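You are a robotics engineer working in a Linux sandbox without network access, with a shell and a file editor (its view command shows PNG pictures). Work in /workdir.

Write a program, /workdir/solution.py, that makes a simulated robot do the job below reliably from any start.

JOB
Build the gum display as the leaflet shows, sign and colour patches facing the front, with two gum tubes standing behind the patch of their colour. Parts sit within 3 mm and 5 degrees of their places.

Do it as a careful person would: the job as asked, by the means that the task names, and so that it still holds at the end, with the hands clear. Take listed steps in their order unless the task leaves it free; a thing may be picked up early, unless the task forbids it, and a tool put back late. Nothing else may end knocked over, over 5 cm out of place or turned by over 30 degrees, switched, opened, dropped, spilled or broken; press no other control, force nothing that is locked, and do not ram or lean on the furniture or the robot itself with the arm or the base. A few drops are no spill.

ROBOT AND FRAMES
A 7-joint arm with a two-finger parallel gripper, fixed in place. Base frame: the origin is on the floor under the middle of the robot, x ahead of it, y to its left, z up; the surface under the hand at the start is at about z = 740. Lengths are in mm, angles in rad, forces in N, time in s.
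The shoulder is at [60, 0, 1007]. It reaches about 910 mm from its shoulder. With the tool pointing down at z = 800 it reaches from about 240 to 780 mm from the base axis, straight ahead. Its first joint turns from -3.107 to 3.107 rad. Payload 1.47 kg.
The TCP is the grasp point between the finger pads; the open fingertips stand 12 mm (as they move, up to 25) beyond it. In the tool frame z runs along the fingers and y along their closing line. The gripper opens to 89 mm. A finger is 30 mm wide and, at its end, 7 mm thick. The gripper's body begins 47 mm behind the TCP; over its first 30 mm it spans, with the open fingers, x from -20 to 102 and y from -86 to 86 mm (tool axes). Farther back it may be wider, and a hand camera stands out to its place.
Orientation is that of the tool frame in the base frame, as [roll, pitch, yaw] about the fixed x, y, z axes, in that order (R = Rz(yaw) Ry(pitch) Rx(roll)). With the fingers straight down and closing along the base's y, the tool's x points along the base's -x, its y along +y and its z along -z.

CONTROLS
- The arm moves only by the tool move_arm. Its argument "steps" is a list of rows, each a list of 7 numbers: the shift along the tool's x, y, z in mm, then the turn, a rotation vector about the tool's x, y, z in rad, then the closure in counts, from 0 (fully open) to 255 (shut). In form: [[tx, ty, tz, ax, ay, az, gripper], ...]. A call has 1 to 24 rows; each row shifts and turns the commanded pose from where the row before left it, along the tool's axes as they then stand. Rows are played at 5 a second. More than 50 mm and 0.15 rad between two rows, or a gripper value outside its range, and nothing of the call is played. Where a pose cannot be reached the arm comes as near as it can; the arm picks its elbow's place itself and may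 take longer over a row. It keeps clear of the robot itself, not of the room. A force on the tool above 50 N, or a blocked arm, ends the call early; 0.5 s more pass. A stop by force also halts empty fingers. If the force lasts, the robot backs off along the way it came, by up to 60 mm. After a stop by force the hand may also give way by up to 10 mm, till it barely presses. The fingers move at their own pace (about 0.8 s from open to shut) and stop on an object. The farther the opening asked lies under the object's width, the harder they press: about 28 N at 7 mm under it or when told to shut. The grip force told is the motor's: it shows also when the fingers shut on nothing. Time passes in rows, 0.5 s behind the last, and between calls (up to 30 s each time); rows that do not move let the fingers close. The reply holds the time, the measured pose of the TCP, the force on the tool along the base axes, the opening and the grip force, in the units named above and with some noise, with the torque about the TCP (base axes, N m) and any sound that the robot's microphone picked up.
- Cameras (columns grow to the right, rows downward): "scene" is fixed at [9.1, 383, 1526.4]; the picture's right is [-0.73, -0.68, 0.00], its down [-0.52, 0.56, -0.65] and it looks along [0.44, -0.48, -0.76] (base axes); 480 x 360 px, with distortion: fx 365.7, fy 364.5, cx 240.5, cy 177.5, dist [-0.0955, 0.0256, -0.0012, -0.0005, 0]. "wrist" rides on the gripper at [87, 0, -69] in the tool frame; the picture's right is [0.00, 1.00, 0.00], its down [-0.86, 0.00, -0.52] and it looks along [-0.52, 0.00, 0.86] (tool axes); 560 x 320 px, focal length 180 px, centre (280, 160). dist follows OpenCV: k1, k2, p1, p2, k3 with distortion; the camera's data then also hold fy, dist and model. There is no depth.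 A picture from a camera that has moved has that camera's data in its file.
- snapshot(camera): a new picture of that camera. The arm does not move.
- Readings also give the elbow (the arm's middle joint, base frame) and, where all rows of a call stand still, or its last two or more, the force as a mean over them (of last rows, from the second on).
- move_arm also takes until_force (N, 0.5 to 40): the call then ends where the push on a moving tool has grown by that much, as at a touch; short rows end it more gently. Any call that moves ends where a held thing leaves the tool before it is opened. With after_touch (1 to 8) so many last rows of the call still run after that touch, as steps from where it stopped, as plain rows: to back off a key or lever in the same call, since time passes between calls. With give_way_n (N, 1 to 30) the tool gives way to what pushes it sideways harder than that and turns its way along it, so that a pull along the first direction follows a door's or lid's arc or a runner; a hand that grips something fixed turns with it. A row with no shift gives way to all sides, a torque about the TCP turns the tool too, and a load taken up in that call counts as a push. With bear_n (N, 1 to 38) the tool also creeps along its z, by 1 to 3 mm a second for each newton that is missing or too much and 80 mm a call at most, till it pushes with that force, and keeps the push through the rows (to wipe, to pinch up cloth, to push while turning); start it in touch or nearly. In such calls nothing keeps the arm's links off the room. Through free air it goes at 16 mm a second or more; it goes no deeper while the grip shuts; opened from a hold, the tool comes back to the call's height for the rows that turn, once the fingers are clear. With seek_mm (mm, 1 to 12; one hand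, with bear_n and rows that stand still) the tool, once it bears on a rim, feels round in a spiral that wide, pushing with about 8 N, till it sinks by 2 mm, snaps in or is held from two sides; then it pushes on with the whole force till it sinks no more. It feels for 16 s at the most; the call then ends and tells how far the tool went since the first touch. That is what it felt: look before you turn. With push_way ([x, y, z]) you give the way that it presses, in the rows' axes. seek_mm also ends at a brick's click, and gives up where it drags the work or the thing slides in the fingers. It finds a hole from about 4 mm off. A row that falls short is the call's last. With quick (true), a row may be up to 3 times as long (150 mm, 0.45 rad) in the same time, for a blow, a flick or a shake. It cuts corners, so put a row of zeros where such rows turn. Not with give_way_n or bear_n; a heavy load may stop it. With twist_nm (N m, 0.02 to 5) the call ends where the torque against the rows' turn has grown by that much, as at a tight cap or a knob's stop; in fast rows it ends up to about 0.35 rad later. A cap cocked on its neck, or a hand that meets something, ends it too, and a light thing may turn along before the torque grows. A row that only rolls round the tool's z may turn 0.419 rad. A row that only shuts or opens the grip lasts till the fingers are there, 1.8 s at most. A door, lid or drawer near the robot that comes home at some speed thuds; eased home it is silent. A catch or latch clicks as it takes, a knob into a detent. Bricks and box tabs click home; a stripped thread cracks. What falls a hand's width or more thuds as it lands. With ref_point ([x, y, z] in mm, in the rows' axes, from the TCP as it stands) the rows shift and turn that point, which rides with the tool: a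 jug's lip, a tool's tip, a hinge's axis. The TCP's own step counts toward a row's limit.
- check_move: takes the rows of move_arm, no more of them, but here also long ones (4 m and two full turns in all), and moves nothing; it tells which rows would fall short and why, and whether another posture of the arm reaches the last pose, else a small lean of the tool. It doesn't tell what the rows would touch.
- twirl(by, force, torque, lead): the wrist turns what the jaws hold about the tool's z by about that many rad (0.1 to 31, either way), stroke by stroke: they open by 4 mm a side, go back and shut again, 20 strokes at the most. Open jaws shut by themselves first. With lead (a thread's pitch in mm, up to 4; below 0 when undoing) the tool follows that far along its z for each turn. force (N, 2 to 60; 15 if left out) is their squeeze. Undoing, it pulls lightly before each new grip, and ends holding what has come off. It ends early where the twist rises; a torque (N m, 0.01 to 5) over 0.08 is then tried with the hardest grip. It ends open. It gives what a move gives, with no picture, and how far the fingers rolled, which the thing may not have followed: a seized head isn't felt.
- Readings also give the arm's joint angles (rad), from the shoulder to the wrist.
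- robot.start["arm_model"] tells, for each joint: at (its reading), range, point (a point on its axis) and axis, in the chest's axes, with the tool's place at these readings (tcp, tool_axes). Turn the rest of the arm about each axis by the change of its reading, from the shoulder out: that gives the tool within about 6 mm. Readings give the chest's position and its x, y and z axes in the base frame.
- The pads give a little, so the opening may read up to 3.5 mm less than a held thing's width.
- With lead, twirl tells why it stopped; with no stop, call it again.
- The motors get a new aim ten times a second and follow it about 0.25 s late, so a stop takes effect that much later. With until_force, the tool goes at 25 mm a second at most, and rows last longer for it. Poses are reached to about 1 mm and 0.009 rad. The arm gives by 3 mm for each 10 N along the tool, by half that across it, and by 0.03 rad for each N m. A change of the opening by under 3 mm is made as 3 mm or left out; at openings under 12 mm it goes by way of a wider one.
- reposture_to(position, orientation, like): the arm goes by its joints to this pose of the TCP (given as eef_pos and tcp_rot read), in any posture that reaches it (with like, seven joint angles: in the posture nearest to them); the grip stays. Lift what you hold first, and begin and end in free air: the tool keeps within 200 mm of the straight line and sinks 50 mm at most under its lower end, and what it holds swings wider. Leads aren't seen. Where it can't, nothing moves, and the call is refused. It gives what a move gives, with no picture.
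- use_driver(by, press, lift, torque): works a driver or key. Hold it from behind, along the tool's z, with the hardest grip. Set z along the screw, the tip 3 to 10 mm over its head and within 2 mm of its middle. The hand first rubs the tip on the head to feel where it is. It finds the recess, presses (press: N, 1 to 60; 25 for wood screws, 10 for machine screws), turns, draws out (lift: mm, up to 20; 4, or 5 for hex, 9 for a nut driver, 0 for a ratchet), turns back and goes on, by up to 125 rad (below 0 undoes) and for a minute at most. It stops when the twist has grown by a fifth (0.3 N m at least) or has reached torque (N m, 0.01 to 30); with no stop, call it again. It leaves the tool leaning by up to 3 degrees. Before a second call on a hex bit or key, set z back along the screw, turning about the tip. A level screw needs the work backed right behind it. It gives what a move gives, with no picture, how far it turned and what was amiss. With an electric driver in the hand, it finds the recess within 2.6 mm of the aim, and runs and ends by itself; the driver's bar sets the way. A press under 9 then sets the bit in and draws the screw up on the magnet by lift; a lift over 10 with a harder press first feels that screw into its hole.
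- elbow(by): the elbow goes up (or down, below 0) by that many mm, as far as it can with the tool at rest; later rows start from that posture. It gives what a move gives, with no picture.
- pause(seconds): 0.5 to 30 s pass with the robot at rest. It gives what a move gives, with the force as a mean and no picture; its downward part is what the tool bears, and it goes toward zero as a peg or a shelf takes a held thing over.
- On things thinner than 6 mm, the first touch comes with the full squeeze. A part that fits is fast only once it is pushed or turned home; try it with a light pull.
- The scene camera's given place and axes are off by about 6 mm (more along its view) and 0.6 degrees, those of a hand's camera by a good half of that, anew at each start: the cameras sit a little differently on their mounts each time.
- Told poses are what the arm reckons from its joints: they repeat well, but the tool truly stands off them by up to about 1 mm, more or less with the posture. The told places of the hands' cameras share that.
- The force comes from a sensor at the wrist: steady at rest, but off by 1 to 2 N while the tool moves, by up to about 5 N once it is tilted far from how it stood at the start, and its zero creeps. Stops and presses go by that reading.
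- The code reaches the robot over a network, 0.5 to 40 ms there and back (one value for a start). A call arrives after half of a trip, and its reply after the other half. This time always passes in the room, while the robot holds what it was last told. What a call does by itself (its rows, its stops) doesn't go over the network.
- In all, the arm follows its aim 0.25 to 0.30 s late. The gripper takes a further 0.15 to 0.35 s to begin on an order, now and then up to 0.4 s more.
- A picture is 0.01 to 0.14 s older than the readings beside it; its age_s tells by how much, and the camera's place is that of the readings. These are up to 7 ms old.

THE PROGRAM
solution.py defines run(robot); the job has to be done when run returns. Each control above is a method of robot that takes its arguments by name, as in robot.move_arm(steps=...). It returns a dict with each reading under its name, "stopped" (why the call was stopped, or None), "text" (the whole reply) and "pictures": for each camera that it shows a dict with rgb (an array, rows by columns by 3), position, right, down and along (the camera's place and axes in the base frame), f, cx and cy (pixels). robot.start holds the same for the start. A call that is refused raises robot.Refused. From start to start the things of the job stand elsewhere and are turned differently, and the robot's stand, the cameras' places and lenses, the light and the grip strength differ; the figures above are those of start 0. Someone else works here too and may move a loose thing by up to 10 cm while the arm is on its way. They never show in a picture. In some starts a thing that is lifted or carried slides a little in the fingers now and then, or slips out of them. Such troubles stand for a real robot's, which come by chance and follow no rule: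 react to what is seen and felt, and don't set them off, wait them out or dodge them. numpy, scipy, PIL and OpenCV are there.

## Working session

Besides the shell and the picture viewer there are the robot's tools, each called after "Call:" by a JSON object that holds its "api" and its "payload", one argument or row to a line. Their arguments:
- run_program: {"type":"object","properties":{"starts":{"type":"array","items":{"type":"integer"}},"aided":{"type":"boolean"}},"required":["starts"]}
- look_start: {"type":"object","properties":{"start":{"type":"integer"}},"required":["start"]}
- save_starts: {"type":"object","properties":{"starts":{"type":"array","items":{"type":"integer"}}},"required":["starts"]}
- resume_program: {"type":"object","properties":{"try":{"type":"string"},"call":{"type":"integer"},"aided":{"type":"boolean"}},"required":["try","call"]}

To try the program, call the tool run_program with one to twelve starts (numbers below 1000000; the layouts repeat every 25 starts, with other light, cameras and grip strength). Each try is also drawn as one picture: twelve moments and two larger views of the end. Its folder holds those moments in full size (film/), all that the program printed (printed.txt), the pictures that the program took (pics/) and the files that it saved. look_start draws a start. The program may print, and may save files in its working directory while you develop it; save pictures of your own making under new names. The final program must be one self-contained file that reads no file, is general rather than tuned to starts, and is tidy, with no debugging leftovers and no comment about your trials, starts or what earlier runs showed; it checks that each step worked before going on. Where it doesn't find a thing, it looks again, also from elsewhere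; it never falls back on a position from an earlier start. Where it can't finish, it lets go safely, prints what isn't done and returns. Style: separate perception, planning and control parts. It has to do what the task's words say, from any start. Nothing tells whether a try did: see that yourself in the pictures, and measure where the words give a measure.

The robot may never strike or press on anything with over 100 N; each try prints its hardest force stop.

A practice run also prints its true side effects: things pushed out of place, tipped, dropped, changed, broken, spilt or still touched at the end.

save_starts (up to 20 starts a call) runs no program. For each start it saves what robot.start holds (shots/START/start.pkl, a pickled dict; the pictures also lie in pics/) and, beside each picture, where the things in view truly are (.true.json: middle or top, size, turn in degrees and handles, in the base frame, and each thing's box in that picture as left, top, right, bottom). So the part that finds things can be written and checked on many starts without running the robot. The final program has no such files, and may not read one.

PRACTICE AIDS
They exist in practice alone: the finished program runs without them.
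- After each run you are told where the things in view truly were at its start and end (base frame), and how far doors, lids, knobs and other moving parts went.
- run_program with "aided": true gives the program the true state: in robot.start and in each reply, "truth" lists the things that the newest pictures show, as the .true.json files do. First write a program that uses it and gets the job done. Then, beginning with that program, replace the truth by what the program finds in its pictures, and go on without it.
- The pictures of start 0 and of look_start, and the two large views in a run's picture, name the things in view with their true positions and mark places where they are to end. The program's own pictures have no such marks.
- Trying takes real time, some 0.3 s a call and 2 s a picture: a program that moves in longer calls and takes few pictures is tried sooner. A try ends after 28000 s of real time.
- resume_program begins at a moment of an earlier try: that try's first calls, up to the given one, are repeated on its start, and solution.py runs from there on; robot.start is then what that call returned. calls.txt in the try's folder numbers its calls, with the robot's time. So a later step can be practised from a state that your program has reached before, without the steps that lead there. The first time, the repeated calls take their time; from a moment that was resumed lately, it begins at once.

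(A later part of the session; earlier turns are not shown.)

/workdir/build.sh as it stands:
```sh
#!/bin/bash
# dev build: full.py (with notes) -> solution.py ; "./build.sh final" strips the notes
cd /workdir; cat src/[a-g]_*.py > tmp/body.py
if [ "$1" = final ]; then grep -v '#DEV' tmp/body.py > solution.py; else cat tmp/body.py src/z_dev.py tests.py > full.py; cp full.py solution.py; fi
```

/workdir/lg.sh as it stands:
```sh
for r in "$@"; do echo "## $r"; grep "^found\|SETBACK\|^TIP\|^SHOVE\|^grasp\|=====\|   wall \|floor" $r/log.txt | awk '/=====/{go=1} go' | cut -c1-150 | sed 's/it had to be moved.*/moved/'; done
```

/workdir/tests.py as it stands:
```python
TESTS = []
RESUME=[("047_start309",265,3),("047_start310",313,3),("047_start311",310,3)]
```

```bash
cd /workdir && ./lg.sh runs/057*; cat src/b_edges.py
```

```text
## runs/057_start311
===== lane divider [ 0.  47.5 30. ] call 329
grasp 334 [ 0.    0.   70.36] width 34.6 from [ 0.  0. -1.] to [ 0.  0. -1.] [0. 0. 1.] 
found teal gum tube [-134.21 -158.21  -21.84    0.02   -0.02    0.13] [ 361.19 -253.65  786.22]
SETBACK things have been moved
grasp 358 [ 0.    0.   70.36] width 34.6 from [ 0.  0. -1.] to [-0. -0. -1.] [0. 0. 1.] 
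SETBACK room had to be made round it
found white gum tube [-28.75 272.04 -21.92   0.    -0.     0.04] [467.5  176.34 786.15]
TIP [ 1.   -0.06  0.  ] 0.0 403
   floor 1.14 [-0.1, -0.2, 0.3]
   wall -0.49 [-1.0, 0.1, -0.7]
SETBACK moved
found lane divider [-74.31 -65.36 -21.96  -0.    -0.    89.82] [ 421.08 -161.13  772.11]
grasp 436 [40.    0.   57.47] width 5.0 from [ 0.34 -0.   -0.94] to [ 0. -0. -1.] [0. 0. 1.] 
SETBACK moved
found lane divider [-163.26   -0.05  -21.93   -0.     -0.      0.15] [332.7  -95.8  772.14]
grasp 475 [24.    0.   39.42] width 5.0 from [ 0. -0. -1.] to [ 0.  0. -1.] [0. 0. 1.] [ 4.82 15.  ]
===== lane divider [ 0.  0. 30.] call 505
grasp 507 [24.    0.   39.42] width 5.0 from [-0. -0. -1.] to [ 0.  0. -1.] [0. 0. 1.] [4.82 2.45]
===== lane divider [  0.  -47.5  30. ] call 526
grasp 528 [24.    0.   39.42] width 5.0 from [ 0.  0. -1.] to [ 0.  0. -1.] [0. 0. 1.] [4.82 2.43]


# ======================================================================================
# Perception: pictures, and fitting known shapes to their edges
# ======================================================================================

HUES = {  # middle and half width of the hue in degrees, least saturation
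    "red": (2, 17, 0.42), "orange": (38, 17, 0.62), "yellow": (48, 15, 0.5),
    "teal": (162, 30, 0.35), "blue": (221, 24, 0.3), "purple": (298, 28, 0.3),
}


def ramp(value, zero, one):
    return np.clip((value - zero) / (one - zero), 0, 1)


def likeness(rgb, colour, grey):
    """How much each pixel looks like the colour, from 0 to 1; grey is the mat's colour."""
    balanced = np.float32(rgb * (grey.mean() / grey))
    hue, saturation, value = cv2.split(cv2.cvtColor(balanced, cv2.COLOR_RGB2HSV))
    if colour in HUES:
        middle, width, least = HUES[colour]
        apart = np.abs((hue - middle + 180) % 360 - 180)
        return ramp(apart, width, 0.6 * width) * ramp(saturation, 0.65 * least, least)
    brightness = np.log(np.maximum(value, 1) / grey.mean())
    if colour == "black":
        return ramp(brightness, -0.2, -1.0) * ramp(saturation, 0.6, 0.4)
    return ramp(brightness, -0.2, 0.35) * ramp(saturation, 0.35, 0.22)


def pixels(image, places):
    """The image's values at places between its pixels."""
    places = np.float32(places)
    grid = places.reshape(len(places), -1, 2)
    values = cv2.remap(image, grid[..., 0], grid[..., 1], cv2.INTER_LINEAR, borderMode=cv2.BORDER_REPLICATE)
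    return values.reshape(places.shape[:-1] + image.shape[2:])


def told_place(picture):
    axes = np.array([picture["right"], picture["down"], picture["along"]], float).T
    return pose(picture["position"], Rotation.from_matrix(axes).as_matrix())


class View:
    """A picture with its camera's pose (x right, y down, z along) and the hand that shows in it."""

    LIP = 44  # rows of the hand camera's picture that its housing may cover
    FAR = 5000.0

    def __init__(self, picture, place, hand_body=None, grey=None):
        self.rgb = np.float32(picture["rgb"])
        self.focal = np.array([picture["f"], picture.get("fy", picture["f"])])
        self.centre = np.array([picture["cx"], picture["cy"]]) - 0.5
        self.lens = picture.get("dist")
        self.place = place
        self.hand = hand_body
        self.grey = np.median(self.rgb.reshape(-1, 3), axis=0) if grey is None else grey
        self.maps = {}

    @property
    def eye(self):
        return self.place[:3, 3]

    @cached_property
    def tones(self):
        """The picture on a scale on which dark and bright edges have a like contrast."""
        return 16 * np.sqrt(self.rgb + 8)

    def likeness(self, colour):
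        if colour not in self.maps:
            self.maps[colour] = likeness(cv2.GaussianBlur(self.rgb, (0, 0), 0.6), colour, self.grey)
        return self.maps[colour]

    def prominence(self, colour):
        """How much each pixel stands out in the colour. White has to be brighter than the greys round it."""
        if colour != "white":
            return ramp(self.likeness(colour), 0, 0.4 if colour == "black" else 1)
        levels = np.log(cv2.GaussianBlur(self.rgb, (0, 0), 0.8) / self.grey + 1e-3)
        brightness = levels.max(axis=2)
        neutral = ramp(brightness - levels.min(axis=2), 0.22, 0.13) * ramp(levels[..., 1] - levels[..., 2], 0.1, 0.06)
        usual = np.median(np.r_[brightness[(neutral * self.open_pixels > 0.5) & (brightness > -0.3)], 0])
        white = np.float32(neutral * ramp(brightness - usual, 0, 0.3))
        return cv2.morphologyEx(white, cv2.MORPH_CLOSE, np.ones((5, 5), np.uint8))

    def project(self, points):
        """The pixels of points, and whether they lie in the picture."""
        local = carry(inverse(self.place), points)
        flat = local[..., :2] / np.maximum(local[..., 2:], 1.0)
        spread = (flat ** 2).sum(axis=-1, keepdims=True)
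        inside = local[..., 2] > 10
        if self.lens is not None:
            k1, k2, p1, p2, k3 = self.lens
            inside &= spread[..., 0] < 1.2 * ((self.centre / self.focal) ** 2).sum() + 0.2
            flat = (flat * (1 + spread * (k1 + spread * (k2 + spread * k3)) + 2 * flat @ [[p2], [p1]])
                    + spread * [p2, p1])
        places = flat * self.focal + self.centre
        size = np.array(self.rgb.shape[1::-1]) - (0, self.LIP if self.hand else 0)
        return places, inside & ((places > 2) & (places < size - 3)).all(axis=-1)

    def pull(self, points, normals):
        """How many pixels each point moves along its normal for a mm along x, y and z."""
        local = carry(inverse(self.place), points)
        flat = normals * self.focal / local[:, 2:]
        return np.c_[flat, -(flat * local[:, :2]).sum(axis=1) / local[:, 2]] @ self.place[:3, :3].T

    def hides(self, body, points, grow):
        """Which of the points the body covers."""
        back = inverse(body.pose)
        eye, local = carry(back, self.eye), carry(back, points)
        near = np.flatnonzero(body.shape.box.blocks(eye, local, grow))
        hidden = np.zeros(len(points), bool)
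        for solid in body.shape.solids:
            if len(near) and solid.distance(eye[None])[0] > 3 + grow or grow < 0:
                hidden[near] |= solid.blocks(eye, local[near], grow)
        return hidden

    def depth(self, points):
        return (points - self.eye) @ self.place[:3, 2]

    def nearest(self, bodies, margin):
        """For each pixel, a depth up to which none of the bodies comes within the margin of it."""
        depths = np.full(self.rgb.shape[:2], self.FAR, np.float32)
        pieces = [carry(body.pose, solid.corners) for body in bodies for solid in body.shape.solids]
        for corners in sorted(pieces, key=lambda corners: -self.depth(corners).min()):
            if (least := self.depth(corners).min()) > 10:
                outline = np.int32(np.clip(self.project(corners)[0], -3000, 3000))
                cv2.fillConvexPoly(depths, cv2.convexHull(outline), float(least))
        return cv2.erode(depths, np.ones((2 * margin + 1,) * 2, np.uint8))

    def free_of(self, bodies, margin):
        """1 where the picture shows none of the bodies within that many pixels, else 0."""
        return np.float32(self.nearest(bodies, margin) == self.FAR)

    @cached_property
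    def open_pixels(self):
        return self.free_of([self.hand] * bool(self.hand), 6)


class Traces:
    """Points on the edges of a body that a view should show, with the picture across each."""

    STEP = 0.25

    def __init__(self, view, body, scenery, reach, spacing=3.5):
        self.view = view
        table = body.shape.samples
        sight = carry(inverse(body.pose), view.eye) - table["point"]
        shown = [(table[face] * sight).sum(axis=1) > 0 for face in ("face", "other_face")]
        profile = shown[0] != shown[1]
        rows = np.flatnonzero((profile | shown[0] & ~table["round"]) & (table["point"][:, 2] > body.sunk))
        points = carry(body.pose, table["point"][rows])
        places, inside = view.project(points)
        inside[inside] = ~view.hides(body, points[inside], -0.05)
        for other in scenery + [view.hand] * bool(view.hand):
            inside[inside] = ~view.hides(other, points[inside], 1.2)
        rows, points, places = rows[inside], points[inside], places[inside]

        axes = body.pose[:3, :3]
        run = (view.project(points + 0.1 * table["tangent"][rows] @ axes.T)[0] - places) * 10
        scale = np.linalg.norm(run, axis=1)
        normals = unit(np.c_[-run[:, 1], run[:, 0]])
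        outward = (table["face"][rows] + table["other_face"][rows]) @ axes.T
        normals[(view.pull(points, normals) * outward).sum(axis=1) < 0] *= -1
        stride = np.maximum(np.round(spacing / (Shape.SPACING * scale + 1e-3)), 1)
        keep = (table["rank"][rows] % stride == 0) & (table["margin"][rows] * scale > 1.6)
        self.crowded = self._crowded(places, normals, table["edge"][rows])[keep]
        self.points, self.places, self.normals = points[keep], places[keep], normals[keep]
        self.profile = profile[rows][keep]
        self.trust = self._trust(self.normals, table["edge"][rows][keep])
        self.steps = np.arange(-reach - 2, reach + 2.01, self.STEP)
        self.strength = self._strength(body.shape.colour) if len(self) else np.zeros((0, len(self.steps)))

    def __len__(self):
        return len(self.points)

    @staticmethod
    def _crowded(places, normals, edges):
        """Points with another edge so close beside them that the two blur into one."""
        crowded = np.zeros(len(places), bool)
        first, second = cKDTree(places).query_pairs(3.5, output_type="ndarray").T
        apart = np.abs(((places[first] - places[second]) * normals[first]).sum(axis=1))
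        parallel = np.abs((normals[first] * normals[second]).sum(axis=1)) > 0.9
        close = (edges[first] != edges[second]) & parallel & (apart > 0.45) & (apart < 2.2)
        crowded[first[close]] = crowded[second[close]] = True
        return crowded

    @staticmethod
    def _trust(normals, edges):
        """A weight for each point: the points of one straight stretch share their errors."""
        stretch = 16 * edges + np.rint(np.arctan2(normals[:, 1], normals[:, 0]) * 4 / np.pi) % 8
        _, member, size = np.unique(stretch, return_inverse=True, return_counts=True)
        return 1 / (1 + size[member] / 6)

    def _strength(self, colour):
        """The contrast at each step along the normals, where the body's colour lies inside."""
        line = self.places[:, None] + self.steps[:, None] * self.normals[:, None]
        beside = np.c_[-self.normals[:, 1], self.normals[:, 0]][:, None]
        tones = np.mean([pixels(self.view.tones, line + k * beside) for k in (-1, 0, 1)], axis=0)
        slope = gaussian_filter1d(tones, 0.6 / self.STEP, axis=1, order=1) / self.STEP
        strength = np.linalg.norm(slope, axis=2)
        if colour in HUES:
            inner = pixels(self.view.likeness(colour), line - 1.5 * self.normals[:, None])
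            strength *= gaussian_filter1d(ramp(inner, 0.0, 0.3), 1.5 / self.STEP, axis=1) > 0.25
        return strength

    def peaks(self, reach, about=0.0):
        """For each point the step to the best edge within reach of about, and whether there is one."""
        middle = self.strength[:, 1:-1]
        summit = (middle >= self.strength[:, :-2]) & (middle > self.strength[:, 2:]) & (middle > 4.5)
        summit &= (self.strength[:, :-2] > 0) & (self.strength[:, 2:] > 0)
        steps = self.steps[1:-1] - np.reshape(about, (-1, 1))
        merit = np.where(summit & (np.abs(steps) <= reach), middle * np.exp(-(steps / reach) ** 2), 0)
        best, row = merit.argmax(axis=1) + 1, np.arange(len(self))
        left, top, right = (self.strength[row, best + k] for k in (-1, 0, 1))
        fine = (left - right) / (2 * np.minimum(left - 2 * top + right, -1e-6))
        return self.steps[best] + self.STEP * np.clip(fine, -1, 1), merit.max(axis=1, initial=0) > 0

    def slopes(self, frame):
        """How far each point moves across its edge for a twist of the frame that carries it."""
        pull = self.view.pull(self.points, self.normals)
        return np.c_[pull @ frame[:3, :3], np.cross(self.points - frame[:3, 3], pull) @ frame[:3, :3]]


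def robust_step(slopes, misses, trust, drift, spread, scale):
    """The least-squares step for edge misses with outliers, and for a prior on each unknown."""
    step = np.zeros(len(spread))
    for width in scale * np.array([4, 2, 1.5, 1, 1, 1]):
        weights = trust / (1 + ((misses - slopes @ step) / width) ** 2) ** 2 / 0.35 ** 2
        normal = slopes.T @ (slopes * weights[:, None]) + np.diag(1 / spread ** 2)
        step = np.linalg.solve(normal, slopes.T @ (weights * misses) - drift / spread ** 2)
    return step, np.linalg.inv(normal)


@dataclass
class Fit:
    pose: np.ndarray
    support: float      # the share of edge points found, with weight on those that run crosswise
    count: int          # how many edge points were found
    expected: int       # how many should have shown
    doubt: np.ndarray   # the covariance of the pose, as a twist along its own axes


def trace_all(views, bodies, scenery, reach, spacing=3.5):
    traces = [Traces(view, body, [other for other in bodies if other is not body] + scenery, reach, spacing)
              for view in views for body in bodies]
    return [trace for trace in traces if len(trace)]


def search(views, bodies, scenery, frame, ranges, reach):
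    """The frame at which the bodies' edges gather most contrast, out of a grid of twists.

    ranges maps an axis of the twist to the values to try on it."""
    traces = trace_all(views, bodies, scenery, reach, spacing=6)
    if not traces:
        return frame
    grid = np.stack(np.meshgrid(*ranges.values(), indexing="ij"), axis=-1).reshape(-1, len(ranges))
    score = np.zeros(len(grid))
    for trace in traces:
        strength = gaussian_filter1d(trace.strength / (trace.strength + 10), 0.6 / Traces.STEP, axis=1)
        strength[:, [0, -1]] = np.median(strength)
        places = (trace.slopes(frame)[:, list(ranges)] @ grid.T - trace.steps[0]) / Traces.STEP
        columns = np.clip(np.rint(places).astype(int), 0, len(trace.steps) - 1)
        score += np.take_along_axis(strength, columns, axis=1).sum(axis=0)
    twist = np.zeros(6)
    twist[list(ranges)] = grid[score.argmax()]
    return nudged(frame, twist)


def fit(views, bodies, scenery, frame, spread, start=None, reaches=(2.5, 1.5, 1.2)):
    """Moves bodies that are fixed to a frame till their edges lie on those in the views.

    spread tells how far the frame is expected to lie from where it is given. Blur makes
    outlines look a little wider or narrower than they are; that swell is a seventh unknown."""
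    spread, current = np.asarray(spread, float), frame if start is None else start
    for reach in reaches:
        traces = trace_all(views, moved(bodies, frame, current), scenery, reach)
        if not traces:
            return Fit(current, 0.0, 0, 0, np.diag(spread ** 2))
        misses, found = (np.concatenate(column) for column in zip(*(t.peaks(reach) for t in traces)))
        slopes = np.vstack([np.c_[trace.slopes(current), trace.profile] for trace in traces])
        trust = np.concatenate([trace.trust for trace in traces])
        clear = ~np.concatenate([trace.crowded for trace in traces])
        use = found & clear
        step, doubt = robust_step(slopes[use], misses[use], trust[use], np.r_[offset(frame, current), 0],
                                  np.r_[spread, 0.4], reach / 2.5)
        current = nudged(current, step[:6])
        good = use & (np.abs(misses - slopes @ step) < 0.85)
        says = (unit(slopes[:, :3]) ** 2)[:, :2]
        says = np.c_[says > 2 * says[:, ::-1], np.ones(len(says))]
        shares = (good @ says + 1) / (clear @ says + 2)
        count, expected, support = int(good.sum()), int(clear.sum()), float(shares[2] + shares.min()) / 2
        SHARES[:] = shares  #DEV
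    return Fit(current, support, count, expected, doubt[:6, :6])
```

```bash
cd /workdir && echo 'TESTS = []' > tests.py && ./build.sh && rm -rf tmp/src_057 && cp -r src tmp/src_057 && cat src/c_find.py; cat t_f.py
```

```text
# ======================================================================================
# Perception: finding things
# ======================================================================================

class Chart:
    """Views laid flat onto level slices of a square region, to spot the tops of upright things."""

    def __init__(self, views, centre, radius, cell=2.0):
        self.views, self.cell, self.ballots = views, cell, {}
        ticks = np.arange(-radius, radius + cell, cell)
        self.ground = np.stack(np.meshgrid(ticks, ticks, indexing="ij"), axis=-1) + centre[:2]

    def slice(self, colour, height):
        """Per cell: the likeness to the colour, and the direction of edges beside that colour.

        The direction is a complex number with twice the angle of the edge's normal."""
        points = np.dstack([self.ground, np.full(self.ground.shape[:2], height)])
        seen, like, edges = 0, 0, 0
        for view in self.views:
            places, inside = view.project(points)
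            steepness = unit(view.eye - points)[..., 2]
            weight = inside * pixels(view.open_pixels, places) * ramp(steepness, 0.4, 0.7)
            tones = pixels(view.tones, places)
            slope = cv2.Sobel(tones, -1, 0, 1, scale=1 / 8) + 1j * cv2.Sobel(tones, -1, 1, 0, scale=1 / 8)
            near = pixels(view.likeness(colour), places)
            edge = (slope ** 2).sum(axis=2) / ((np.abs(slope) ** 2).sum(axis=2) + 7 ** 2)
            seen, like = seen + weight, like + weight * near
            edges = edges + weight * edge * cv2.dilate(near, np.ones((5, 5), np.uint8))
        seen = np.maximum(seen, min(1.5, 0.7 * len(self.views)))
        return like / seen, np.complex64(gaussian_filter(edges / seen, 0.6))

    def votes(self, shape, floor):
        """The places of the shape's top, its yaws, and how well each pair fits the edges."""
        points, normals, probe = shape.crown
        levels, layer = np.unique(np.round((points[:, 2] - probe[2]) / 6) * 6 + probe[2], return_inverse=True)
        likes, edges = zip(*(self.slice(shape.colour, floor + level) for level in levels))
        cells = np.argwhere(likes[np.abs(levels - probe[2]).argmin()] > 0.25)
        border = int(np.linalg.norm(points - probe, axis=1).max() / self.cell) + 2
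        edges = np.pad(np.array(edges), ((0, 0), (border, border), (border, border)))
        yaws = np.arange(0, shape.period, min(2 / border, 0.1)) if shape.period else np.zeros(1)
        origins = np.ravel_multi_index((0, *(cells + border).T), edges.shape)[:, None]
        scores = []
        for yaw in yaws:
            steps = np.rint((points - probe) @ turn(Z * yaw).T / self.cell).astype(int)
            strides = (layer * edges.shape[1] + steps[:, 0]) * edges.shape[2] + steps[:, 1]
            directions = np.complex64(np.exp(-2j * (normals + yaw)) / len(points))
            scores.append((edges.ravel()[origins + strides] @ directions).real)
        return extruded(self.ground[tuple(cells.T)], 2, floor + probe[2]), yaws, np.array(scores)

    def candidates(self, shape, floor, count, taken=()):
        """The likeliest poses of a shape that stands at the floor's height, away from known bodies."""
        if (shape, floor) not in self.ballots:
            self.ballots[shape, floor] = self.votes(shape, floor)
        places, yaws, scores = self.ballots[shape, floor]
        scores, poses = scores.copy(), []
        for body in taken:
            scores[:, body.shape.box.distance(carry(inverse(body.pose), places)) < 8] = 0
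        while len(poses) < count and scores.max(initial=0) > 0.06:
            row, column = np.unravel_index(scores.argmax(), scores.shape)
            poses.append(upright(places[column], yaws[row]) @ pose(-shape.crown[2]))
            alike = np.abs(wrapped(yaws - yaws[row])) < 1.6
            scores[np.ix_(alike, np.linalg.norm(places - places[column], axis=1) < 14)] = 0
        return poses

    def find(self, name, mat, known):
        """The best fit of an upright part of that name that isn't known yet, or None."""
        shape, (lift, sunk) = SHAPES[name], footing(name)
        best, body = 0.42, None
        for guess in self.candidates(shape, mat + lift, 3, known):
            views = sorted(self.views, key=lambda view: np.linalg.norm(view.eye - guess[:3, 3]))[:6]
            trial = Body(name, shape, guess, sunk)
            result = locate(views, trial, known, 4)
            note("   ", name, result.pose[:3, 3], np.degrees(heading(result.pose)), result.support, result.count)  #DEV
            trial = trial.at(result.pose)
            if result.support > best and result.count > 25 and not any(overlap(trial, other) for other in known):
                best, body = result.support, trial
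        return body


def overlap(body, other):
    """Whether two bodies claim the same room."""
    inner = carry(body.pose, 0.2 * body.shape.middle + 0.8 * body.shape.skin[::5])
    return (other.shape.hull.distance(carry(inverse(other.pose), inner)) < 3).mean() > 0.1


def locate(views, body, scenery, slack, rise=0.2):
    """Fits an upright body whose place is known to within the slack, and its height to within the rise."""
    span = np.abs(body.shape.bounds[1][:2]).max()
    steps = np.linspace(-slack, slack, 2 * int(slack / 1.2) + 1)
    ranges = {0: steps, 1: steps}
    if body.shape.period:
        ranges[5] = np.linspace(-1, 1, 11) * min(slack / span, 0.15)
    scale = max(view.focal[0] / np.linalg.norm(view.eye - body.position) for view in views)
    start = search(views, [body], scenery, body.pose, ranges, np.ceil(2 * slack * scale) + 2)
    spread = (slack, slack, rise, 0.002, 0.002, slack / span if body.shape.period else 1e-4)
    return fit(views, [body], scenery, body.pose, spread, start)


class Haze:
    """The room round a point, with how well the views agree on colours that no known thing explains."""

    CELL, RADIUS, HEIGHT = 3.0, 210.0, 180.0

    def __init__(self, views, colours, known, floor_point):
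        self.corner = floor_point - (self.RADIUS, self.RADIUS, 3 * self.CELL)
        counts = np.int32(np.array([2 * self.RADIUS, 2 * self.RADIUS, self.HEIGHT]) / self.CELL)
        points = np.moveaxis(np.indices(counts), 0, -1) * self.CELL + self.corner
        parts, ayes, noes = [body for body in known if body.shape is not BASE], 0, 0
        for view in views:
            like = np.max([view.prominence(colour) for colour in colours], axis=0)
            unexplained = view.free_of([body for body in parts if body.shape.colour in colours], 2)
            if BASE.colour in colours:
                unexplained *= np.maximum(view.free_of(known[:1], 2), 1 - view.free_of(parts, 1))
            places, inside = view.project(points)
            in_front = view.depth(points) < pixels(view.nearest(parts, 1), places)
            ayes = ayes + inside * pixels(view.open_pixels * like * unexplained, places)
            noes = noes + inside * pixels(view.open_pixels * (1 - like), places) * in_front
        density = (ayes / np.maximum(ayes + noes, 2)) ** 3 * before_leaflet(points, known[0].pose)
        self.density = np.pad(density[1:-1, 1:-1, 3:-1], ((1, 1), (1, 1), (3, 1)))
        ground = np.full(counts[:2], floor_point[2])
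        for body in known:
            top = body.corners[:, 2].max()
            local = carry(inverse(body.pose), extruded(points[:, :, 0, :2].reshape(-1, 2), 2, body.centre[2]))
            under = body.shape.box.distance(local).reshape(ground.shape) < 25
            ground[under] = np.maximum(ground[under], top)
        self.headroom = points[..., 2] - ground[..., None]
        self.taken = np.zeros(counts)
        for body in [body for body in parts if body.shape.colour]:
            near = ((points > body.corners.min(axis=0)) & (points < body.corners.max(axis=0))).all(axis=-1)
            local = carry(inverse(body.pose), points[near])
            self.taken[near] += np.min([solid.distance(local) for solid in body.shape.solids], axis=0) < 0

    def scores(self, probes, places, rotations):
        """For each pose, how much denser the haze is at the inner probes than at the outer, if the pose can be."""
        points = probes[:, None] @ rotations.as_matrix().transpose(0, 2, 1) + places[:, None]
        inner, outer = np.moveaxis(points - self.corner, -1, 1) / self.CELL
        contrast = map_coordinates(self.density, inner, order=1) - map_coordinates(self.density, outer, order=1)
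        afloat = map_coordinates(self.headroom, (places - self.corner).T / self.CELL, order=0, mode="nearest") > 42
        return (contrast - 3 * map_coordinates(self.taken, inner, order=1)).mean(axis=1) - afloat

    def candidates(self, shape, count, chains=300):
        """The likeliest poses of the shape, by many random climbs from where the haze is dense."""
        random, cells = np.random.default_rng(0), np.argwhere((self.density > 0.35) & (self.headroom < 42))
        if not len(cells):
            return []
        table = shape.samples
        rows = random.choice(len(table["point"]), 90)
        points, outward = table["point"][rows] - shape.middle, unit(table["face"] + table["other_face"])[rows]
        probes = np.array([points - 3 * outward, points + 8 * outward])
        flips = Rotation.from_rotvec(np.pi * np.vstack([np.zeros((12, 3)), np.eye(3), np.eye(3)[shape.size.argmax()] / 2]))
        places = random.choice(cells, 40 * chains) * self.CELL + self.corner
        rotations = Rotation.from_quat(random.normal(size=(len(places), 4)))
        scores = self.scores(probes, places, rotations)
        best = np.argsort(-scores)[:chains]
        places, rotations, scores = places[best], rotations[best], scores[best]
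        for stride in np.geomspace(9, 0.7, 260):
            steps = random.normal(0, stride, (chains, 6)) * (random.random((chains, 6)) < 0.5)
            moves = places + rotations.apply(steps[:, :3])
            turns = rotations * flips[random.integers(len(flips), size=chains)] * Rotation.from_rotvec(steps[:, 3:] / 30)
            trials = self.scores(probes, moves, turns)
            better = trials > scores
            places[better], scores[better] = moves[better], trials[better]
            rotations = Rotation.from_quat(np.where(better[:, None], turns.as_quat(), rotations.as_quat()))
        poses = []
        for index in np.argsort(-scores):
            guess = pose(places[index], rotations[index].as_matrix()) @ pose(-shape.middle)
            if len(poses) < count and scores[index] > 0.1 and not any(same_pose(shape, guess, other) for other in poses):
                poses.append(guess)
                note("    guess", places[index], guess[:3, 2], scores[index])  #DEV
        return poses


def same_pose(shape, frame, other):
    """Whether the shape looks much the same at both poses."""
    alike = np.diag(frame[:3, :3].T @ other[:3, :3])
    near = np.linalg.norm(carry(frame, shape.middle) - carry(other, shape.middle)) < 12
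    return near and alike[2] > 0.95 and (not shape.period or (abs(alike[0]) if shape.period < 4 else alike[0]) > 0.95)


def settle(views, body, known, slack):
    """A body that may lie in any way within the slack of its given pose, as it fits the views, and that fit."""
    shape = body.shape
    if body.pose[2, 2] < -0.5 and body.kind in ("tube", "block", "sign"):  # their outlines hardly have an up and down
        body = body.at(body.pose @ shape.turned(np.pi * X))
    spread = slack * np.array([1, 1, 1, 0.024, 0.024, 0.024 if shape.period else 1e-5])
    reaches = [reach for reach in (12, 9, 7, 5, 3, 2, 1.5, 1.2) if reach <= slack]
    result = fit(views, [body], known, body.pose @ pose(shape.middle), spread, reaches=reaches)
    note("    fallen", result.pose[:3, 3], result.pose[:3, 2], result.support, result.count, result.expected)  #DEV
    return body.at(result.pose @ pose(-shape.middle)), result


def plausible(part, known, floor):
    """Whether the part rests on the floor or on a known body, and takes no room that is taken."""
    corners = part.corners
    gaps = [body.shape.hull.distance(carry(inverse(body.pose), corners)).min() for body in known]
    twins = [body for body in known if body.shape is part.shape]
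    return (min(gaps + [corners[:, 2].min() - floor, clearance(part, known)]) < 5
            and clearance(part, [body for body in known if body.shape.colour]) > -8
            and before_leaflet(part.centre, known[0].pose) and not any(overlap(part, twin) for twin in twins))


def guesses_for(views, former, known, floor_point):
    """Rough poses for a fallen part: its former one, its racks, and where its colour or its top shows."""
    shape = former.shape
    kin = [body for body in known if body.kind == former.kind]
    guesses = [former.pose] + [rack.pose for rack in kin if not rack.shape.colour]
    guesses += Haze(views, [shape.colour] + ["teal"] * (former.kind == "sign"), known, floor_point).candidates(shape, 12)
    chart = Chart(views, floor_point, Haze.RADIUS)
    for level in LEVELS[1:]:
        guesses += chart.candidates(shape, floor_point[2] + level - 2, 1, [body for body in kin if body.shape is shape])
    return guesses


def find_fallen(views, former, known, floor_point):
    """The part in whatever pose it has come to rest, or None; in doubt, the pose most like its former one.

    The first of the known bodies is the base."""
    shape, random, trials = former.shape, np.random.default_rng(0), []
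    guesses = guesses_for(views, former, known, floor_point)
    for slacks in ((5, 12), (12,), (7,)):
        for guess, slack in product(guesses, slacks):
            trial, result = settle(views, Body(former.name, shape, guess), known, slack)
            merit = result.support ** 3 * result.count * (1 + 0.04 * trial.pose[:3, 2] @ former.pose[:3, 2])
            if result.count > 40 and plausible(trial, known, floor_point[2]):
                trials.append((merit, trial, result))
        trials.sort(key=lambda trial: -trial[0])
        if not trials or trials[0][2].support > 0.8:
            break
        guesses = [swung(shifted(trial.pose, random.normal(0, 4, 3)), trial.centre, random.normal(0, 0.15, 3))
                   for _, trial, _ in trials[:4] * 3]
    part, free_fit = next(((trial, result) for _, trial, result in trials if result.support > 0.62), (None, None))
    note("    best", *[(round(t[2].support, 2), t[2].count) for t in trials[:1]])  #DEV
    if part and not shape.period and part.pose[2, 2] < 0.8:
        part.pose = lying_tube(views, part, known)
    if part and (tilt := np.linalg.norm(levelling(part.pose))) < 0.3:
        flat, result = levelled(views, part, known, floor_point[2] + LEVELS)
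        note("    tilt", np.degrees(tilt), free_fit.count, result.count, free_fit.support, result.support)  #DEV
        enough = free_fit.support if clearance(part, known) < 4 else 0.62  # it can't be tilted with nothing to lean on
        if tilt < 0.03 or result.count > 0.93 * free_fit.count or result.support > enough:
            return flat
    return part


def levelled(views, part, known, levels):
    """The part as resting on a face, on one of the levels if it is near one, and the fit of that."""
    frame = pose(part.centre)
    part = moved([part], frame, pose(part.centre, turn(levelling(part.pose))))[0]
    rise = min(levels - part.corners[:, 2].min(), key=abs)
    note("    rise", rise)  #DEV
    part = part.at(shifted(part.pose, Z * rise * (abs(rise) < 2.5)))
    result = fit(views, [part], known, frame, (2, 2, 0.1, 1e-5, 1e-5, 0.02))
    return moved([part], frame, result.pose)[0], result


def lying_tube(views, tube, known):
    """The tube's pose with its y axis level, and its foot at the end that is printed dark."""
    axis = tube.pose[:3, 2]
    level = unit(np.cross(Z, axis))
    frame = pose(tube.position, np.c_[np.cross(level, axis), level, axis])
    arc = TUBE_RADIUS * np.array([(-np.cos(angle), np.sin(angle)) for angle in np.linspace(-0.9, 0.9, 13)])
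    foot, cap = (carry(frame, prism(arc, 2, low, low + 3)) for low in (3, TUBE_HEIGHT - 6))
    contrast = 0.0
    for view in views:
        ends = [pixels(view.tones, view.project(end)[0]).mean(axis=1) for end in (foot, cap)]
        hidden = np.any([view.hides(body, end, 1.0) for body in known + [view.hand] for end in (foot, cap)], axis=0)
        contrast += (ends[1] - ends[0]) @ ~hidden
    note("    tube ends", contrast)  #DEV
    return frame if contrast > 0 else frame @ tube.shape.turned(np.pi * X)


def calibrate(sightings, mount, display):
    """The hand camera's pose on the tool and the display's pose that best explain the sightings.

    A sighting is a pose of the tool with the fit of the base in a picture taken from there."""
    arm_doubt = np.diag(np.repeat([0.3, 0.001], 3) ** 2)
    whiteners = [np.linalg.inv(np.linalg.cholesky(2 * seen.doubt + arm_doubt)) for _, seen in sightings]

    def misses(unknowns):
        new_mount, new_display = nudged(mount, unknowns[:6]), nudged(display, unknowns[6:])
        rows = [unknowns[:6] / np.repeat([3.5, 0.007], 3), new_display[2, :2] / 0.001]
        for (tool, seen), whitener in zip(sightings, whiteners):
            rows.append(whitener @ offset(seen.pose, tool @ mount @ inverse(tool @ new_mount) @ new_display))
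        return np.concatenate(rows)

    best = least_squares(misses, np.zeros(12), loss="soft_l1", f_scale=2, x_scale=np.tile(np.repeat([1, 0.005], 3), 2))
    note("calibration", best.x[:6] * [1, 1, 1, 1e3, 1e3, 1e3], "rms", np.sqrt(np.mean(misses(best.x) ** 2)))  #DEV
    return nudged(mount, best.x[:6]), nudged(display, best.x[6:])


def mat_colour(views, display):
    """The colour of the mat round the base, by which the other colours are judged."""
    ring = carry(display, [(x, y, -BASE_HEIGHT) for x in (BASE_FRONT - 20, BASE_BACK + 20) for y in range(-100, 101, 5)])
    return np.median(np.vstack([pixels(view.rgb, places)[inside]
                                for view in views for places, inside in [view.project(ring)]]), axis=0)


def face_colours(view, body, scenery, points, colours):
    """How much the given points of a body look like each of the colours, or None if they don't show."""
    points = carry(body.pose, points)
    places, shown = view.project(points)
    for other in scenery + [body, view.hand]:
        shown &= ~view.hides(other, points, -0.2 if other is body else 1.0)
    if shown.mean() < 0.3:
        return None
    return np.array([pixels(view.likeness(colour), places[shown]).mean() for colour in colours])


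def read_patches(view, wall, scenery):
    """The colours of the low wall's patches from left to right, if its front shows them all."""
    scores = []
    for lane in LANES:
        patch = [(-THICKNESS / 2, lane + y, PATCH_HEIGHT + z) for y in np.linspace(-13, 13, 9) for z in (-5, -2, 2, 5)]
        scores.append(face_colours(view, wall, scenery, patch, FLAVOURS))
    if any(score is None for score in scores):
        return None
    note("patches", np.array(scores))  #DEV
    rows, columns = linear_sum_assignment(np.array(scores), maximize=True)
    if np.sort(np.array(scores)[rows, columns])[1] < 0.15:
        return None
    return [FLAVOURS[column] for column in columns]


def read_print(view, sign, scenery):
    """Whether the sign's print is "upright" or "inverted" by where its zigzag border is; None on its back."""
    middle, top = (face_colours(view, sign, scenery, [(-1.5, y, z) for y in range(-95, 96, 3) for z in band], ["teal"])
                   for band in ((22, 30, 42, 50), (62, 64, 66)))
    note("sign green", middle, top)  #DEV
    if middle is None or top is None or middle[0] < 0.2:
        return None
    return "upright" if top[0] > 0.6 * middle[0] else "inverted"


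def slide_between(before, after, held):
    """How far a held body has slid down in the fingers from one view to the other, by the look of its top."""
    shape, across = held.shape, unit(held.pose[1, :3] * (1, 1, 0))
    if shape.period:
        across = across.round()
    along = np.cross(Z, across)
    ticks = np.arange(-1, 1, 0.005) * ((shape.hull.corners @ along).max() + 6)
    sides = np.linspace(-1, 1, 11) * min((shape.hull.corners @ across).max() + 1.5, 6)
    grid = ticks[:, None, None] * along + sides[:, None] * across
    grid[..., 2] = shape.top(grid.reshape(-1, 3)).reshape(grid.shape[:2])
    slides = np.r_[0, np.arange(-5, 30, 0.25)]
    places, shown = before.project(carry(before.hand.pose @ held.pose, grid) - slides[:, None, None, None] * Z)
    shown = (shown & shown[0]).all(axis=2)

    def features(view, spots):
        tones = pixels(view.tones, spots)[..., 3:8, :].mean(axis=-2)
        step = ticks[1] - ticks[0]
        slope = np.linalg.norm(gaussian_filter1d(tones, 0.6 / step, axis=1, order=1), axis=-1) / step
        slope = slope / (slope + 8)
        return shown * (slope - gaussian_filter1d(slope, 4 / step, axis=1)), pixels(view.likeness(shape.colour), spots)

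    (old, old_colour), (new, new_colour) = features(before, places[:1]), features(after, places)
    match = (old * new).sum(axis=1) / np.sqrt((old ** 2).sum(axis=1) * (new ** 2).sum(axis=1) + 1e-6)
    change = (shown * ((new_colour - old_colour) ** 2).mean(axis=2)).sum(axis=1) / (shown.sum(axis=1) + 1)
    matt = shape.colour in HUES and held.kind != "tube"  # glare can wash out the colour of a tube's lid
    merit = match - 5 * change * matt - 0.003 * np.abs(slides) - 0.2 * (np.abs(slides) > 1)
    note("   slide", slides[merit.argmax()], match[merit.argmax()], merit.max() - merit[0])  #DEV
    return max(slides[merit.argmax()], 0.0)
from kv import *
import sys
def final(r):
    K=kept(r); T={}
    last=sorted(K)[-1]; D=K[last]['display']; inv=inverse(D)
    steps=building_steps()+stocking_steps(FLAVOURS)
    got={}
    for n in sorted(K)[-6:]:
        for x in K[n]['truth'] or []:
            for i,s in enumerate(steps):
                g=np.array(s.place)+np.mean(s.shape.bounds,0)
                e=carry(inv,x['centre'])-g
                if x['name']==s.name and np.linalg.norm(e)<15: got[i]=(e,x['tilt'])
    ref=np.mean([got[i][0] for i in got if i<9],0)
    print(r[5:],'ref',ref,' '.join('%s(%.1f,%.1f,%.1f)%s'%(steps[i].name.split()[-1][:3],*(got[i][0]-ref),'t%d'%got[i][1] if got[i][1] else '') for i in sorted(got) if i>=11 or np.abs(got[i][0]-ref).max()>1.2))
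for r in sys.argv[1:]: final(r)
```

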